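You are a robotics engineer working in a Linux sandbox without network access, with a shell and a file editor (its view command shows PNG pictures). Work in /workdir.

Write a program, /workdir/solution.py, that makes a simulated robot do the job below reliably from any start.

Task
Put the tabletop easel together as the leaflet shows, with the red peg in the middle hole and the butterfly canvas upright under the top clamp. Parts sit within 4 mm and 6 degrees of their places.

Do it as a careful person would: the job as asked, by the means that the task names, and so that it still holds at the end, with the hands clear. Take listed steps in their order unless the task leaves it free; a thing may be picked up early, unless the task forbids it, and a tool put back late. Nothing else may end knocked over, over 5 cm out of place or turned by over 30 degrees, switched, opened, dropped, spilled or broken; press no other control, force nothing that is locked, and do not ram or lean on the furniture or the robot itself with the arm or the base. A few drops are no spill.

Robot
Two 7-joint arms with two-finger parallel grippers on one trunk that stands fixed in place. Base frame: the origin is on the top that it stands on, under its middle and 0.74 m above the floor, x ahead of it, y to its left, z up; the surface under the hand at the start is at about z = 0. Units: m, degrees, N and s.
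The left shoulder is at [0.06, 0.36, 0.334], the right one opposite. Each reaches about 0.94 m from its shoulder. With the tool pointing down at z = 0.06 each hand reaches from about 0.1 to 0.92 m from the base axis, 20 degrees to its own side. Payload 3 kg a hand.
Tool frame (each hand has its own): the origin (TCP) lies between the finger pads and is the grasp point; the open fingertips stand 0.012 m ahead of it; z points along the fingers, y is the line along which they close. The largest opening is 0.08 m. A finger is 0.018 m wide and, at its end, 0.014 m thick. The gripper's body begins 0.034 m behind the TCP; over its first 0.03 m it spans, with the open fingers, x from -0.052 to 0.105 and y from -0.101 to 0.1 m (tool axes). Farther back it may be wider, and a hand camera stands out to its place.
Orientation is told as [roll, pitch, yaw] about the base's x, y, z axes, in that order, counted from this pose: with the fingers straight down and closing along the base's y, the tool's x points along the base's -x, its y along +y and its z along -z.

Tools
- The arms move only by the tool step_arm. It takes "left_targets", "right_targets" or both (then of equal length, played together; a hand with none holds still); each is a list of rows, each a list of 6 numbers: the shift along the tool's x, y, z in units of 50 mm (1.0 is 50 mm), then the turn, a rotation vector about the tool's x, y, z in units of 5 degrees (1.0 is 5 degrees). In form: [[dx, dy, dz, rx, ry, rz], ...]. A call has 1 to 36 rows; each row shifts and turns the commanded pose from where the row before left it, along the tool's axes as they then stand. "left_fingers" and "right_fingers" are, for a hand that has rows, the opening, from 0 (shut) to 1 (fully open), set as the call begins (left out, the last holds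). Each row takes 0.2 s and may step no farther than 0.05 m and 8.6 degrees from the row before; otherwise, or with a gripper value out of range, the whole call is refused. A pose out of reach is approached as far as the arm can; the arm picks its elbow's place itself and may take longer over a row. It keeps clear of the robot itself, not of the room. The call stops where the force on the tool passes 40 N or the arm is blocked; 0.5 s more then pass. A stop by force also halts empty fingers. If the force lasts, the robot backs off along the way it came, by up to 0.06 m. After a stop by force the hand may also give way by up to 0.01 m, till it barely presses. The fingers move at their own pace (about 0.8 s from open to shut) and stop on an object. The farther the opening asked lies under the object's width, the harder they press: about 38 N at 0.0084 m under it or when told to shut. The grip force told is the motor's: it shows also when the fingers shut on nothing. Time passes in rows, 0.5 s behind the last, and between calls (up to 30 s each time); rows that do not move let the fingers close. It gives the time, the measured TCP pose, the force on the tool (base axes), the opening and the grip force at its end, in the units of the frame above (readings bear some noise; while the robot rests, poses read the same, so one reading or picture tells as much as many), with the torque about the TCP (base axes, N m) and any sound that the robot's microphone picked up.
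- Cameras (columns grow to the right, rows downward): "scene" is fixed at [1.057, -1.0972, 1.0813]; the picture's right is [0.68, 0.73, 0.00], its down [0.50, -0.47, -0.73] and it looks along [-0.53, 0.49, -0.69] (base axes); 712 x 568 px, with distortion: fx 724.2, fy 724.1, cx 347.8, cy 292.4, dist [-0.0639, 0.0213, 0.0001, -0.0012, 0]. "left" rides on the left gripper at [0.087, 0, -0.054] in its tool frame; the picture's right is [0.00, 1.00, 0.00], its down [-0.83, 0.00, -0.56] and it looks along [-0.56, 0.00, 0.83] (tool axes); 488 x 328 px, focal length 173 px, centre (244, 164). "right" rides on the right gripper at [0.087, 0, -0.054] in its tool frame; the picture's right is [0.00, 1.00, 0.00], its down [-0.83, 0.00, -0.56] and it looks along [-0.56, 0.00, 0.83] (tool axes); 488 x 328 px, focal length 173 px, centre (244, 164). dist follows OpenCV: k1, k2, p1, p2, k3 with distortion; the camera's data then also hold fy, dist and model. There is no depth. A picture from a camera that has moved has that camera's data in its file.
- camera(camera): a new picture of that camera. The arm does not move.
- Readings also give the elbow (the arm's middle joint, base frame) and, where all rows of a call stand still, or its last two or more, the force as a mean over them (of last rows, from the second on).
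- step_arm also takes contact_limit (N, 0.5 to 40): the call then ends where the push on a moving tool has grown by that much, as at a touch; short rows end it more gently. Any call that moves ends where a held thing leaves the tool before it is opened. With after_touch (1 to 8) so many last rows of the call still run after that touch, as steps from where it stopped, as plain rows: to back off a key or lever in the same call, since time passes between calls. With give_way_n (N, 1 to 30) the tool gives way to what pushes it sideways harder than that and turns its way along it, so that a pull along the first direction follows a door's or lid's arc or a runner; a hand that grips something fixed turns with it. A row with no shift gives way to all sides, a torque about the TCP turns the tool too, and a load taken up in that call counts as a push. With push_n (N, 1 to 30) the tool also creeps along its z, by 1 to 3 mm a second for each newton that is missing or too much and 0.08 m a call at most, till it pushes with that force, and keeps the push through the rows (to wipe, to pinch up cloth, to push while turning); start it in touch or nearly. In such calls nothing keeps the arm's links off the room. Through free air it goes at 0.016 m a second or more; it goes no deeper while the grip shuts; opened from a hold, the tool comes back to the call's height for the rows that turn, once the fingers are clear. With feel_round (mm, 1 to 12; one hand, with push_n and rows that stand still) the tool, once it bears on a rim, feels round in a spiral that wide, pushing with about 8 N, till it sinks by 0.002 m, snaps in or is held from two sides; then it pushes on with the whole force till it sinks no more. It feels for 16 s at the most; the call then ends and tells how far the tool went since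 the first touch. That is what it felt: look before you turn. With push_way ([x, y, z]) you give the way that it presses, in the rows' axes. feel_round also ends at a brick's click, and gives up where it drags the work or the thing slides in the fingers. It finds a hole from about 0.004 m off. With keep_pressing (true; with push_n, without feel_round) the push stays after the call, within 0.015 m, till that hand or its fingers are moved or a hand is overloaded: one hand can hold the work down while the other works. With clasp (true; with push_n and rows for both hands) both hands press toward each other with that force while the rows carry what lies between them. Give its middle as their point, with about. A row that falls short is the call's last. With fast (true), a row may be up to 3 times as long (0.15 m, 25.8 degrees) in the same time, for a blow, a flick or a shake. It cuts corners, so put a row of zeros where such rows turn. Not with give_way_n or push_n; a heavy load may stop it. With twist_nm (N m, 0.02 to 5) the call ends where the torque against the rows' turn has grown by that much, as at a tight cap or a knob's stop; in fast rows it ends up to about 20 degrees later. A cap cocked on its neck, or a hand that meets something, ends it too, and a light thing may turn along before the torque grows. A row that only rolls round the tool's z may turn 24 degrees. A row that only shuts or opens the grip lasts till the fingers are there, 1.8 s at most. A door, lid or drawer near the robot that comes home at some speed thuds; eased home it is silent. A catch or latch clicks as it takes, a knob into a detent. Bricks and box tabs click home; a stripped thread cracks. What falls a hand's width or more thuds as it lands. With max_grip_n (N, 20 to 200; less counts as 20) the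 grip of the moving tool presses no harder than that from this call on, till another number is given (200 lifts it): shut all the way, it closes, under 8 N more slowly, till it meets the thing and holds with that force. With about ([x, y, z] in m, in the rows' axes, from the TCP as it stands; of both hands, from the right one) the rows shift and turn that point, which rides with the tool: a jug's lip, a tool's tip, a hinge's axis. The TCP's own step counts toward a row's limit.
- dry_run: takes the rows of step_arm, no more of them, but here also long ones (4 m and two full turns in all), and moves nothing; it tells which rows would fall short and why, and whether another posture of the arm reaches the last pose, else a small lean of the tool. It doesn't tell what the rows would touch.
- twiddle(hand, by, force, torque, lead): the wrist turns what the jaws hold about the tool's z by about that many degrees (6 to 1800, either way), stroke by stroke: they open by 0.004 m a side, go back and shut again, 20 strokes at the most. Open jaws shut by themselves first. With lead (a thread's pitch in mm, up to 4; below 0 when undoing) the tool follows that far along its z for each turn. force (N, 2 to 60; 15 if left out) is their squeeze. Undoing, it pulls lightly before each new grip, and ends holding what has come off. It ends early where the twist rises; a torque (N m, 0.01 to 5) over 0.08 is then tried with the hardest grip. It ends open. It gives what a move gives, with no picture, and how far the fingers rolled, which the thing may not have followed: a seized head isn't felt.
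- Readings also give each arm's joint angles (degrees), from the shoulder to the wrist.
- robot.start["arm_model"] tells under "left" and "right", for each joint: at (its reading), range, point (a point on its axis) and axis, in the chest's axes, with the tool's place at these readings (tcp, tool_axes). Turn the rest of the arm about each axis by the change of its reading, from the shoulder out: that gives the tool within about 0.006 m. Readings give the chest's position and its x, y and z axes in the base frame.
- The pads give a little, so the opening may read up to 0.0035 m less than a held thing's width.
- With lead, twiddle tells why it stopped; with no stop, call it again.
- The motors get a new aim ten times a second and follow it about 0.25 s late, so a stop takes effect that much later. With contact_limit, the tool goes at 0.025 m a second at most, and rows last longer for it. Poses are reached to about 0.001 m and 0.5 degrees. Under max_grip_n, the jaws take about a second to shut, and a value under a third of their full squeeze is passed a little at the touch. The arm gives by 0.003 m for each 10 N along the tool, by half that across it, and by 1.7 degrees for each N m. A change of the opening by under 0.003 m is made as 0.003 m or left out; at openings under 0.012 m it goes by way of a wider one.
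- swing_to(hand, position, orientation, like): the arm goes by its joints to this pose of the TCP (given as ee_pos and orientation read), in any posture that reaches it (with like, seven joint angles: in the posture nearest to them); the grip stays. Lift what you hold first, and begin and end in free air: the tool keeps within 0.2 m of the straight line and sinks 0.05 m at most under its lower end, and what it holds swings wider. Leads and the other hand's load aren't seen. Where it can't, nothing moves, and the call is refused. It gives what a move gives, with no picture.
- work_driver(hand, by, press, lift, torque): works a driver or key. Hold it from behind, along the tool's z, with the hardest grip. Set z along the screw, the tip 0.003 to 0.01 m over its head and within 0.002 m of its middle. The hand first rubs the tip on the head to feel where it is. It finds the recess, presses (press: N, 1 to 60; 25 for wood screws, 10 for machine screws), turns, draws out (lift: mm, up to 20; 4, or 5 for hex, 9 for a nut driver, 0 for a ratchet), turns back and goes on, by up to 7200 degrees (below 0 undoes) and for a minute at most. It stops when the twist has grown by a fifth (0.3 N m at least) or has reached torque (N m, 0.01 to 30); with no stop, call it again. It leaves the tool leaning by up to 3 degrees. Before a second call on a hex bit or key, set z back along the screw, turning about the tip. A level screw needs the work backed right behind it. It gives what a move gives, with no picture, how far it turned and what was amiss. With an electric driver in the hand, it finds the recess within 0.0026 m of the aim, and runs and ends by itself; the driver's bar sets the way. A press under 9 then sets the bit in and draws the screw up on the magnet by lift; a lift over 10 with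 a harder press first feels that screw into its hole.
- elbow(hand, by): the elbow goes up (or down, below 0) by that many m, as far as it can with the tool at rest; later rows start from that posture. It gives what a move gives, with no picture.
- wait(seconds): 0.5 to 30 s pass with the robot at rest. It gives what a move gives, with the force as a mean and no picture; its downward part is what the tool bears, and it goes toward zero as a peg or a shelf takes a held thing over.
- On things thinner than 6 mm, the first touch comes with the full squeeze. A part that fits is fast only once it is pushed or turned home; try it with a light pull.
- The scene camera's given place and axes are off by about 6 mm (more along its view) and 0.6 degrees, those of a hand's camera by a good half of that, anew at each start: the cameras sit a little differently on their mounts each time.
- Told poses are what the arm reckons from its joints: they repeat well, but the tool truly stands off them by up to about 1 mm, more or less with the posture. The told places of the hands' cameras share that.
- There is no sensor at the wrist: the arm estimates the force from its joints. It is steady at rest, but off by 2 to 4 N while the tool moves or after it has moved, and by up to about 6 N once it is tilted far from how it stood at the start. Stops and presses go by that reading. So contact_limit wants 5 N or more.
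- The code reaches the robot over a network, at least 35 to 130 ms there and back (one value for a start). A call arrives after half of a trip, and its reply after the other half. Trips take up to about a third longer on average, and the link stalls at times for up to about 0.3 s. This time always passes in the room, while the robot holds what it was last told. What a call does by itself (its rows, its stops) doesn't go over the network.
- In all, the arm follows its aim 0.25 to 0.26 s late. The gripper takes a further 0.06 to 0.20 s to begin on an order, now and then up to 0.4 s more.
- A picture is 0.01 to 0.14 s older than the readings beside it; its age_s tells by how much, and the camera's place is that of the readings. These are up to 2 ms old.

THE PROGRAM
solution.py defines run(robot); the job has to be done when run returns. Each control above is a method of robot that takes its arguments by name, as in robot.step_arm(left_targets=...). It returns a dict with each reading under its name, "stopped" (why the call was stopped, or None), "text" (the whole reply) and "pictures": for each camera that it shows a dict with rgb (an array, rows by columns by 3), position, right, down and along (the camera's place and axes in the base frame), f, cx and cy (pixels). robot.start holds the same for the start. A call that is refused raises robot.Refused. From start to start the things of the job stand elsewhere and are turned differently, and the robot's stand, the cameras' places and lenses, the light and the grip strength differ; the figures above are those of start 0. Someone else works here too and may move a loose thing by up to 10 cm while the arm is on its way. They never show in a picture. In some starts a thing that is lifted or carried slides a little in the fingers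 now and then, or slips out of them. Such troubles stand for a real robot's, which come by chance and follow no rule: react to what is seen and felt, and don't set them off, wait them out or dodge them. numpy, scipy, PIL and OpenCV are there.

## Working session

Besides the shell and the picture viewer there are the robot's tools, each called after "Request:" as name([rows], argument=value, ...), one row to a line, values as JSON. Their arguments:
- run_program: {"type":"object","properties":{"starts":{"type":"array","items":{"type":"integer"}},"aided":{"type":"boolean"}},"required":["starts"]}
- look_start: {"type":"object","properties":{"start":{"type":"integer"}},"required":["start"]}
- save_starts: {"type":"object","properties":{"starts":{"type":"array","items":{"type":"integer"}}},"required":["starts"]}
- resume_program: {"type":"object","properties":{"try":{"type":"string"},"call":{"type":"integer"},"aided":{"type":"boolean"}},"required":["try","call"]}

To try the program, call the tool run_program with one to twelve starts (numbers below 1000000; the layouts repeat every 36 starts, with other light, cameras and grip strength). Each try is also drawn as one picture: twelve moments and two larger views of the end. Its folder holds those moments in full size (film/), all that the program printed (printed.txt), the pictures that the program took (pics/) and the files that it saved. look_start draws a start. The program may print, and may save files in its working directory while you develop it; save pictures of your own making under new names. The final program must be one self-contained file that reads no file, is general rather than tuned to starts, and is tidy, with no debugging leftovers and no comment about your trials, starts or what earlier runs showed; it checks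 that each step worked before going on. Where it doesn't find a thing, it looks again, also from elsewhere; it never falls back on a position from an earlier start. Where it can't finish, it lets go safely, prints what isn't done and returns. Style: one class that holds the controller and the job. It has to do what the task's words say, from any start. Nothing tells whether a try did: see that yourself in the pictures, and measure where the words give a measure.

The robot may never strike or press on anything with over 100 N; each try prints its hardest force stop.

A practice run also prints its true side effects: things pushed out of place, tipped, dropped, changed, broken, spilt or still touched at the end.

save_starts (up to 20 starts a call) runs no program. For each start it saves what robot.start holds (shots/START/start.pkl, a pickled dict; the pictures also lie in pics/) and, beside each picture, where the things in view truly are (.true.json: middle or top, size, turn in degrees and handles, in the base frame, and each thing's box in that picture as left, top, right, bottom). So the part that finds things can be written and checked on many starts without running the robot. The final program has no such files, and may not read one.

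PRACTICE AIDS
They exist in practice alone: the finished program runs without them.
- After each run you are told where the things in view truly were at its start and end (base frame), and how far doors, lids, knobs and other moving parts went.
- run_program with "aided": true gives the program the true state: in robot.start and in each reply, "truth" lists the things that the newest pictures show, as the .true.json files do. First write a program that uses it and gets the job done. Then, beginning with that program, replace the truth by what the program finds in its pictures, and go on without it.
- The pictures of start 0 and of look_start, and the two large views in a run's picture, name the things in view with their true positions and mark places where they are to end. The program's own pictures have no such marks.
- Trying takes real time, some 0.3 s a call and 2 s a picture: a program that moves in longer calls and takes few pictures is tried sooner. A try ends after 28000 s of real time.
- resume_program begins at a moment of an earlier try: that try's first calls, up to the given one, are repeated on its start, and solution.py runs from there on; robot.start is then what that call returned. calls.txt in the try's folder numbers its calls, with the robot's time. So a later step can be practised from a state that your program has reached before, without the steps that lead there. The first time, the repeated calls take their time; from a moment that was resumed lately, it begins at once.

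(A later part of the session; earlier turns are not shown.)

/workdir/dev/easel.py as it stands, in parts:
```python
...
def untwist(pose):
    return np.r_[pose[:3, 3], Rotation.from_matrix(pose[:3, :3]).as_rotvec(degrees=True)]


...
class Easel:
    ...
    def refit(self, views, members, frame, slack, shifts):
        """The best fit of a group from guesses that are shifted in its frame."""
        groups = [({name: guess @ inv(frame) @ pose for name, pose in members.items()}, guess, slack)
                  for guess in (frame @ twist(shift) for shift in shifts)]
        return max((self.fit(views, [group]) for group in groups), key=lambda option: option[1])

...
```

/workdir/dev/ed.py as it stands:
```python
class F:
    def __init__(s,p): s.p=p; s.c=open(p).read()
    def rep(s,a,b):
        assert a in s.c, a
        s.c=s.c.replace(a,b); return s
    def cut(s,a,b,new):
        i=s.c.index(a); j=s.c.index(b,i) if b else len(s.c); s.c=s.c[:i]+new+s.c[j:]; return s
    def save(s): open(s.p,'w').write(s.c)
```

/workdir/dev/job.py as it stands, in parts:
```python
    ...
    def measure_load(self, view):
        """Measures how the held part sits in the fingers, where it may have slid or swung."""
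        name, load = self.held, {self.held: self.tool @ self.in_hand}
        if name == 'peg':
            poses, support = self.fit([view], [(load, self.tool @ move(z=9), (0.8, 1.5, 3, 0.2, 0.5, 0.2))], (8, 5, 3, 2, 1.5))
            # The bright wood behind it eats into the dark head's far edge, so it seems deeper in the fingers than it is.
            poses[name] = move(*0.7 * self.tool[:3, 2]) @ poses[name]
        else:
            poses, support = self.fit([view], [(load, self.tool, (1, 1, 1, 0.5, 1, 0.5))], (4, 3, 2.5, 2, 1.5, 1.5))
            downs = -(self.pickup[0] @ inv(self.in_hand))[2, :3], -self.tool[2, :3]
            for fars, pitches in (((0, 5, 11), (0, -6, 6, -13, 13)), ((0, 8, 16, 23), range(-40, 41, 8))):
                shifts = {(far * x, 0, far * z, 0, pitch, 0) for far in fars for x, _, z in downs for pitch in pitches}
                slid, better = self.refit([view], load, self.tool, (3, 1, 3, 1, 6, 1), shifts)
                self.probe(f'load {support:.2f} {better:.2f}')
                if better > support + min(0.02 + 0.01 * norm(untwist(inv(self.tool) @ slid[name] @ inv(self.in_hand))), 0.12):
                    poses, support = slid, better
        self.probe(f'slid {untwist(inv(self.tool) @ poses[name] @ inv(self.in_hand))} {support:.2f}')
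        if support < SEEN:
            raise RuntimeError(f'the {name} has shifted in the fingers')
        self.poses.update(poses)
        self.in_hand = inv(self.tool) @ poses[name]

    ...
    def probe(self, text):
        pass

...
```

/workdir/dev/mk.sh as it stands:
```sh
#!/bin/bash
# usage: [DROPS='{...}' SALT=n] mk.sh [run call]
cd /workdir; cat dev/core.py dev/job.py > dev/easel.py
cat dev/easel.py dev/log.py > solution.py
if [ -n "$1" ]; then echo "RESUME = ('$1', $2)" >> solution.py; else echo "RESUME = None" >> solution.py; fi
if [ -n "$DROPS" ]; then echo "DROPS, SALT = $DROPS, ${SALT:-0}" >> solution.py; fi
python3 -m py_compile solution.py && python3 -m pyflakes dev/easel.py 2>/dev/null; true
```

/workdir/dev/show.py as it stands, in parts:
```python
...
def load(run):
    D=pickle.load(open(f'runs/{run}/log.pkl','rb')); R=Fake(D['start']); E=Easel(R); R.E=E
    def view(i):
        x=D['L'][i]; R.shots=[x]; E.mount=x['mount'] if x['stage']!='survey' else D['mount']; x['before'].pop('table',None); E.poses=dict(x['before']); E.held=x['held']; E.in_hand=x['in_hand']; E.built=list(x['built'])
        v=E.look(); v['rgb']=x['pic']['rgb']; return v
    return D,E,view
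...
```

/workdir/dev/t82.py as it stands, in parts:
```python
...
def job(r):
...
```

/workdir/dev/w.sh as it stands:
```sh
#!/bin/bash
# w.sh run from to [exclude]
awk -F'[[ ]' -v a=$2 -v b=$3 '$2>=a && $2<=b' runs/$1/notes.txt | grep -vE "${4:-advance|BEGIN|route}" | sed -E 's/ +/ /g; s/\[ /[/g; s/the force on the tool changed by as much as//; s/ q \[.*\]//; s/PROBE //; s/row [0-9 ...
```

```bash
cd /workdir; cat > /tmp/e.py <<'E'
import sys; sys.path.insert(0,'dev')
from ed import F
F('dev/job.py').cut('''            for fars, pitches in''','''        self.probe(f'slid''','''            shifts = {(far * x, 0, far * z, 0, pitch, 0) for far in range(0, 31, 6) for x, _, z in downs for pitch in range(-42, 43, 7)}
            slid, better = self.refit([view], load, self.tool, (3, 1, 3, 1, 6, 1), shifts)
            self.probe(f'load {support:.2f} {better:.2f}')
            if better > support + min(0.02 + 0.01 * norm(untwist(inv(self.tool) @ slid[name] @ inv(self.in_hand))), 0.12):
                poses, support = slid, better
''').save()
E
python3 /tmp/e.py; dev/mk.sh; OMP_NUM_THREADS=1 timeout 570 python3 dev/t82.py '03[04]*' '049*' '05[1245]*' | grep -vE "inspect|release"; dev/w.sh 055_start116 95 300 'advance|BEGIN|search|fit v|slide' | head -60
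```

```text
280
30_73 45 clamp d[ 0.6 -0.1 -0.5 0. 2.5 0.1] old[ 0.6 1.1 -0.9 -0.4] new[ 0.9 0.1 0.2 -0.5] ['load 0.65 0.77', 'slid [ 0.3 -0.3 -0.3 0. 1.2 0.1] 0.77'] 2s
30_78 54 canvas d[-3.3 -0. 2. 0.1 -0.7 0.1] old[ 2.2 0.8 2.6 -0.3] new[ 0.4 1.6 -1.6 -0.1] ['load 0.81 0.81', 'slid [-0.2 -0.8 0.4 -0.1 -0.5 -0. ] 0.81'] 1s
30_78 59 canvas d[ 4.1 -69.7 12.3 -1.7 -23.1 -0.6] old[ 33.6 -61.4 0.4 -5.4] new[-0.3 1.7 -0.2 -1. ] ['load 0.22 0.68', 'slid [-15.8 0.9 16.9 0.7 -23.1 -0.3] 0.68'] 1s
34_77 31 canvas d[-15.8 -1. 19.2 -0.7 8.7 0.2] old[-5.6 -3.9 11. 3.7] new[ 4.1 2.1 -7.3 1.1] ['load 0.22 0.74', 'slid [-18.5 0.4 25.4 -0.1 -5.5 0.2] 0.74'] 1s
49_85 22 mast d[-2.8 -0.2 1.4 -0.1 1.1 0. ] old[-0.2 1.4 -2. -0.1] new[-0.2 2. -1.7 -0.1] ['load 0.50 0.67', 'slid [-1.9 -0.7 3.7 -0.2 -3.4 0.1] 0.67'] 2s
51_101 119 clamp d[ 0.5 -0.2 -0.4 0. 2. 0.8] old[-1.2 -0.2 -0.9 0.4] new[-0.6 -0.1 0.1 -0.6] ['load 0.64 0.74', 'slid [ 0.4 -0.4 -0.3 0.2 1.5 0.6] 0.74'] 2s
51_105 71 clamp d[ 0.6 -0.1 -0.5 -0.2 2.2 -0.3] old[ 0.9 1.9 -0.9 0.2] new[1.1 1. 0.1 0.4] ['load 0.66 0.72', 'slid [ 0.5 -0.7 -0.5 -0.3 0.7 -0.3] 0.72'] 2s
51_106 65 clamp d[ 0.8 -0.2 -0.9 0.1 5.3 0. ] old[-1.4 0.2 -1.4 1.2] new[0.1 0.1 0.8 0.1] ['load 0.67 0.78', 'slid [ 0.6 -0.4 -0. 0.4 2.5 -0. ] 0.78'] 2s
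51_106 67 clamp d[ 0.6 -0.1 -0.9 0.1 6.4 -0.2] old[-1.3 0.4 -2.3 1.4] new[0.1 0.3 0.2 0.3] ['load 0.72 0.81', 'slid [ 0.8 -0.2 -0.9 0.1 5.3 -0. ] 0.81'] 2s
51_106 77 clamp d[ 0.2 -0.1 -0.4 0.1 3.6 0. ] old[-0.8 0.6 -0.9 0.8] new[-0.1 0.6 0.3 0. ] ['load 0.74 0.82', 'slid [ 0.2 -0.5 -0.3 0.3 4.1 0.1] 0.82'] 2s
51_106 79 clamp d[ 0.3 -0.1 -0.4 0.1 3.8 -0.1] old[-1. -0. -0.2 1.2] new[-0.2 -0.1 1.1 0.5] ['load 0.74 0.84', 'slid [ 0.3 -0.1 -0.4 0.1 3.9 -0. ] 0.84'] 2s
51_106 128 clamp d[ 0.3 0. -0.2 -0.1 1.8 -0.1] old[ 0.5 -0.2 0.1 0.3] new[ 0.6 -0.8 0.7 0.4] ['load 0.70 0.77', 'slid [ 0.1 -0.4 -0.1 0. 1.4 -0.2] 0.77'] 1s
51_106 130 clamp d[ 0.3 -0. -0.2 -0.1 2.1 0. ] old[-0.1 0.7 0. 0.3] new[ 0. -0.1 0.7 0.2] ['load 0.69 0.77', 'slid [ 0.3 -0. -0.2 -0.1 1.9 0. ] 0.77'] 1s
51_107 109 clamp d[-0.4 0. -0. -0. 1.7 0. ] old[-0.9 -1. 0.3 -0.2] new[-0.8 -1.1 0.5 -0.2] ['load 0.65 0.71', 'slid [-0. -0.5 -0.8 0. 3.8 -0.1] 0.71'] 1s
52_102 31 canvas d[-12.6 -0.1 13.1 -0. 7.9 0. ] old[-8.5 -4.1 12.1 2.5] new[-0.5 0.4 -0.6 0.7] ['load 0.26 0.88', 'slid [-20.6 -0.1 21.9 0.1 -5.9 -0.1] 0.88'] 1s
52_111 51 canvas d[-11.7 -0.2 7. -0.1 2.4 0.1] old[ 1.3 -1.1 11.2 0.4] new[-0.6 1. 0.6 -0.2] ['load 0.44 0.90', 'slid [-15.7 -0.5 18.8 -0.2 -1.5 0.1] 0.90'] 1s
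52_112 31 canvas d[-6.7 0.4 9.7 0.2 4.6 -0. ] old[-7.2 -2.6 9.6 1. ] new[-0.9 0.4 1.5 0.2] ['load 0.26 0.87', 'slid [-15.2 -1.2 18.9 -0.2 -2.2 -0.2] 0.87'] 1s
55_118 125 canvas d[12.1 0. 11.4 -0.1 0.4 -0. ] old[-18.9 -4.4 -0.7 0.3] new[-2.1 -1.4 -0.9 0.2] ['load 0.64 0.87', 'slid [12.2 -0.4 11.3 -0.1 0. -0. ] 0.87'] 1s
[96 release peg] misplacement peg 0.12 0.76
[96 pick_up ledge] grip plan_placing [-62. -20. 17. 166. 0. 69.] [0. 0. 0.] 32.2 54.2 [-14. 3. -9. 164. 55. 52. 14.] 1
[102 take ledge] TROUBLE the ledge is not where it was
[102 start] entry
[116 pick_up ledge] grip plan_placing 1
[116 pick_up ledge] grip plan_parking [-49. -20. 15. 180. 0. -12.] [0. 0. 0.] 32.2 54.2 [-15. 7. 36. 164. 137. -17. -31.] 6
[128 park ledge] grip plan_placing [-74. -20. 20. 174. 0. 47.] [0. 0. 0.] 32.2 54.2 [61. 9. 7. 151. 128. 13. 31.] 2
[129 park ledge] route ledge [20.72, 0.11] [[264, -368, 170], [292, -353, 137], [302, -41, 136], [206, 58, 144], [234, 20, 44]] 14.6
[130 park ledge] TROUBLE the arm fell short on its way
[130 start] entry
[131 put ledge] TROUBLE the ledge cannot reach its place as it is held
[131 start] entry
[132 put_back] route ledge [3.19, 0.0] [[292, -353, 121], [289, -340, 133], [290, -344, 154], [289, -351, 161], [300, -353, 180]] 7.3
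[139 put_back] STOP  [0.3, 0.0, 2.0] w 31.6 21.8 at [265. -369. 22.] t 320.9
[144 pick_up ledge] grip plan_placing 1
[144 pick_up ledge] grip plan_parking [-49. -20. 15. 180. 0. -12.] [0. 0. 0.] 32.2 54.2 [-17. 8. 36. 163. 139. -18. -34.] 6
[155 park ledge] grip plan_placing [56. -20. 17. -0. -135. -0.] [0. 0. 0.] 32.2 54.2 [20. 33. 24. 119. 19. 66. 32.] 1
[156 park ledge] route ledge [16.77, 0.0] [[264, -368, 169], [327, -298, 109], [341, -184, 139], [303, -10, 114], [234, 20, 44]] 12.9
[157 park ledge] TROUBLE the arm fell short on its way
[157 start] entry
[158 put ledge] TROUBLE the ledge cannot reach its place as it is held
[158 start] entry
[159 put_back] route ledge [3.74, 0.0] [[326, -299, 93], [328, -313, 111], [307, -338, 149], [306, -349, 157], [300, -353, 181]] 7.3
[166 put_back] STOP  [1.6, 0.9, 0.4] w 31.6 21.8 at [264. -368. 22.] t 395.1
[171 pick_up ledge] grip plan_placing 1
[171 pick_up ledge] grip plan_parking [-49. -20. 15. 180. 0. -12.] [0. 0. 0.] 32.2 44.2 [-16. 8. 36. 163. 139. -17. -34.] 6
[182 park ledge] grip plan_placing [-62. -20. 17. 166. 0. 69.] [0. 0. 0.] 32.2 54.2 [39. 23. 13. 132. 33. 61. 26.] 0
[183 park ledge] route ledge [18.92, 0.0] [[263, -369, 170], [332, -374, 121], [337, -148, 171], [342, -95, 104], [234, 20, 43]] 15.1
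[184 park ledge] TROUBLE the arm fell short on its way
[184 start] entry
[185 put ledge] TROUBLE the ledge cannot reach its place as it is held
[185 start] entry
[186 put_back] route ledge [4.65, 0.0] [[332, -374, 100], [329, -386, 117], [308, -387, 142], [305, -374, 169], [298, -354, 180]] 7.1
[187 put_back] TROUBLE the arm fell short on its way
[187 start] entry
[188 put ledge] TROUBLE the ledge cannot reach its place as it is held
[188 start] entry
[189 put_back] route ledge [4.57, 0.0] [[329, -386, 102], [307, -368, 111], [296, -349, 110], [293, -350, 135], [298, -354, 180]] 8.0
[196 put_back] STOP  [0.7, 0.6, 0.7] w 31.6 21.9 at [264. -369. 22.] t 486.4
[201 pick_up ledge] grip plan_placing 1
[201 pick_up ledge] grip plan_parking [-49. -20. 15. 180. 0. -12.] [0. 0. 0.] 32.2 54.2 [-16. 8. 36. 164. 138. -17. -33.] 5
[212 park ledge] grip plan_placing [-74. -20. 20. 174. 0. 47.] [0. 0. 0.] 32.2 54.2 [58. 9. 9. 151. 129. 13. 30.] 2
[213 park ledge] route ledge [17.13, 0.03] [[263, -371, 171], [316, -348, 199], [279, -93, 201], [184, 86, 100], [234, 20, 44]] 14.3
[224 park ledge] STOP  [-0.2, -0.5, 1.8] w 31.6 22.3 at [234. 21. 16.] t 576.7
[225 park ledge] STOP  [-0.2, -0.3, 1.7] w 31.6 22.3 at [234. 21. 16.] t 577.9
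[228 find ledge] route None [3.41, 0.02] [[233, 20, 76], [234, 54, 152], [288, 44, 139], [210, 93, 271], [360, 65, 255]] 2.7
[235 find ledge] route None [1.72, 0.0] [[362, 64, 254], [282, 76, 325], [305, 106, 276], [393, -38, 308], [426, -25, 255]] 1.9
[244 find ledge] route None [1.44, 0.0] [[403, 69, 225], [361, 104, 273], [291, 54, 258], [360, 35, 246], [402, 73, 254]] 1.7
[249 find ledge] route None [1.2, 0.0] [[402, 72, 254], [343, 79, 285], [457, -119, 244], [390, -133, 240], [277, 73, 134]] 1.6
[254 pick_up ledge] grip plan_placing [-74. -20. 20. 174. 0. 47.] [0. 0. 0.] 32.2 54.2 [60. 10. 7. 150. 129. 13. 30.] 2
[264 put ledge] route ledge [17.58, 0.0] [[234, -3, 81], [299, 5, 149], [338, -117, 130], [316, -503, 191], [348, -661, 365]] 11.8
[273 measure_load] load 0.82 0.83
[273 measure_load] slid [-0.1 -0.4 0.1 0.1 -0. 0. ] 0.82
[275 put ledge] lower 185.5 [-0.4 0.4 186. ] False
[276 put ledge] lower 181.5 [-0.6 -0. 181.3] False
[277 put ledge] STOP  [3.0, 1.9, -0.6] w 31.6 22.0 at [354. -706. 159.] t 703.8
[277 put ledge] lower 5 [0.7 -0.3 13.2] True
[278 put ledge] STOP  [3.9, 1.0, 0.5] w 31.6 22.0 at [354. -705. 157.] t 704.8
[278 put ledge] lower 5 [0.9 -0.2 11. ] True
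[280 put ledge] lower 5 [1.5 -0.4 5.9] False
```

```bash
cd /workdir; sed -i 's/for far in range(0, 31, 6)/for far in range(0, 43, 6)/' dev/job.py; grep -E "^\[(12[6-9]|13[0-9]|15[5-8]|18[3-9]|21[3-9]) " runs/055_start116/notes.txt | grep -vE "route|grip|BEGIN|entry" | sed -E 's/ +/ /g' | cut -c1-170; python3 - <<'E'
import pickle
D=pickle.load(open('runs/055_start116/log.pkl','rb'))
for l in D['L']:
    if l['call'] in (131,158,185,188): print(l['call'],l['read']['right_joint angles'],l['read']['right_ee_pos'], l['read']['text'][:300].replace('\n',' '))
print(D['start']['arm_model']['right']['range'])
E
```

```text
[126 take ledge] fit v [30, 31, 32] 0.64 ledge [-0.3 -0.2 -0. 0.1 1.2 0. ]
[126 take ledge] fit v [32] 0.58 ledge [-0.1 -0. 0. 0.1 -0. -0. ]
[128 take ledge] slide err [-0.1 0.3 -0.3 0. -0.1 -0.1] F [-0.5, -1.2, -0.2] w 31.6 q [ 18 7 -2 161 154 -16 -52] 
[129 park ledge] slide err [ 1.8 -0.3 15. 0.1 0.2 0.2] F [-1.5, 0.3, -0.8] w 31.6 q [ 17 -11 -6 160 165 -33 -70] 
[130 park ledge] PROBE advance 8
[130 park ledge] TROUBLE the arm fell short on its way
[131 put ledge] TROUBLE the ledge cannot reach its place as it is held
[133 put_back] PROBE advance 6
[134 put_back] PROBE advance 8
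[135 put_back] PROBE advance 11
[136 put_back] PROBE advance 9
[137 put_back] slide err [ 0. 0.2 1.5 -0. -0.1 0. ] F [-0.1, 0.3, 0.7] w 31.6 q [ 24 8 -10 160 159 -16 -59] 
[138 put_back] slide err [-0.5 0.3 1.5 -0. -0.1 0. ] F [-1.3, -0.5, 1.5] w 31.6 q [ 27 17 -8 160 145 -8 -39] 
[139 put_back] STOP row 11 : the force on the tool changed by as much as was asked; the commanded pose now [0.3, 0.0, 2.0] w 31.6 21.8 at [ 265. -369. 22.] t 320.9
[139 put_back] slide err [-1. 0.4 0.1 -0.1 -0.1 0. ] F [0.3, 0.0, 2.0] w 31.6 q [ 32 21 -12 159 145 -4 -37] STOPPED
[155 take ledge] slide err [-0.1 -0.2 -0. -0.1 -0. 0. ] F [-0.5, 0.3, 0.0] w 31.6 q [ 17 7 -2 161 153 -15 -51] 
[156 park ledge] slide err [ 1.6 -0.1 15.6 -0.1 -0. 0. ] F [-0.4, -0.5, -0.8] w 31.6 q [ 16 -11 -5 160 165 -32 -70] 
[157 park ledge] PROBE advance 4
[157 park ledge] TROUBLE the arm fell short on its way
[158 put ledge] TROUBLE the ledge cannot reach its place as it is held
[183 park ledge] slide err [ 2.9 -0.2 21.7 0.1 0.1 0. ] F [-0.4, -0.3, -0.9] w 31.6 q [ 15 -11 -4 160 165 -33 -70] 
[184 park ledge] PROBE advance 9
[184 park ledge] TROUBLE the arm fell short on its way
[185 put ledge] TROUBLE the ledge cannot reach its place as it is held
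[187 put_back] PROBE advance 8
[187 put_back] TROUBLE the arm fell short on its way
[188 put ledge] TROUBLE the ledge cannot reach its place as it is held
[213 park ledge] slide err [ 1.4 -0.3 14.5 -0.4 0. -0.1] F [0.0, -0.6, -1.5] w 31.6 q [ 15 -11 -5 161 164 -32 -69] 
[214 park ledge] PROBE advance 8
[215 park ledge] PROBE advance 19
[217 park ledge] PROBE advance 10
[218 park ledge] PROBE advance 17
131 [27.1, 3.5, 7.0, 162.6, 132.7, -26.6, -64.4] [0.2924, -0.3528, 0.1211] clock: 295.8 left_ee_pos: [0.5496, 0.1702, 0.5503] left_orientation: [0.2, -0.1, 0.0] left_wrist_force: [0.3, -1.1, -1.2] left_ft_torque: [0.07, -0.12, 0.08] left_grip_width: 0.08 left_finger_force: 0.0 left_joint angles: [15.7, -4.5, 5.3, 91.6, 0.2, 92.9, 20.9] left_elbow: [0.113, 0.337, 0.6551] ri
158 [26.0, 13.9, 6.4, 149.2, 145.0, -25.5, -73.7] [0.3267, -0.2982, 0.0927] clock: 370.1 left_ee_pos: [0.5496, 0.1702, 0.5503] left_orientation: [0.2, -0.1, 0.0] left_wrist_force: [-0.6, -0.3, -0.8] left_ft_torque: [-0.01, -0.27, 0.17] left_grip_width: 0.08 left_finger_force: 0.0 left_joint angles: [15.6, -4.5, 5.3, 91.6, 0.2, 92.9, 20.9] left_elbow: [0.113, 0.337, 0.6551] 
185 [25.1, 12.5, 1.5, 155.7, 127.3, -26.1, -24.4] [0.3316, -0.3741, 0.0994] clock: 449.2 left_ee_pos: [0.5496, 0.1702, 0.5503] left_orientation: [0.2, -0.1, 0.0] left_wrist_force: [-0.4, 0.2, -1.3] left_ft_torque: [-0.02, -0.31, 0.08] left_grip_width: 0.08 left_finger_force: 0.0 left_joint angles: [15.6, -4.5, 5.4, 91.6, 0.2, 92.9, 20.9] left_elbow: [0.113, 0.337, 0.6551] r
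188 [24.5, 10.4, 0.0, 157.9, 125.4, -24.3, -23.1] [0.3289, -0.3859, 0.102] clock: 458.1 left_ee_pos: [0.5496, 0.1703, 0.5503] left_orientation: [0.2, -0.1, 0.0] left_wrist_force: [-0.2, 0.2, -1.4] left_ft_torque: [-0.03, -0.29, 0.06] left_grip_width: 0.08 left_finger_force: 0.2 left_joint angles: [15.6, -4.5, 5.4, 91.6, 0.2, 92.9, 20.9] left_elbow: [0.113, 0.337, 0.6551] r
[[-164.0, 164.0], [-99.0, 99.0], [-164.0, 164.0], [6.0, 174.0], [-164.0, 164.0], [-33.0, 179.0], [-209.0, 119.0]]
```

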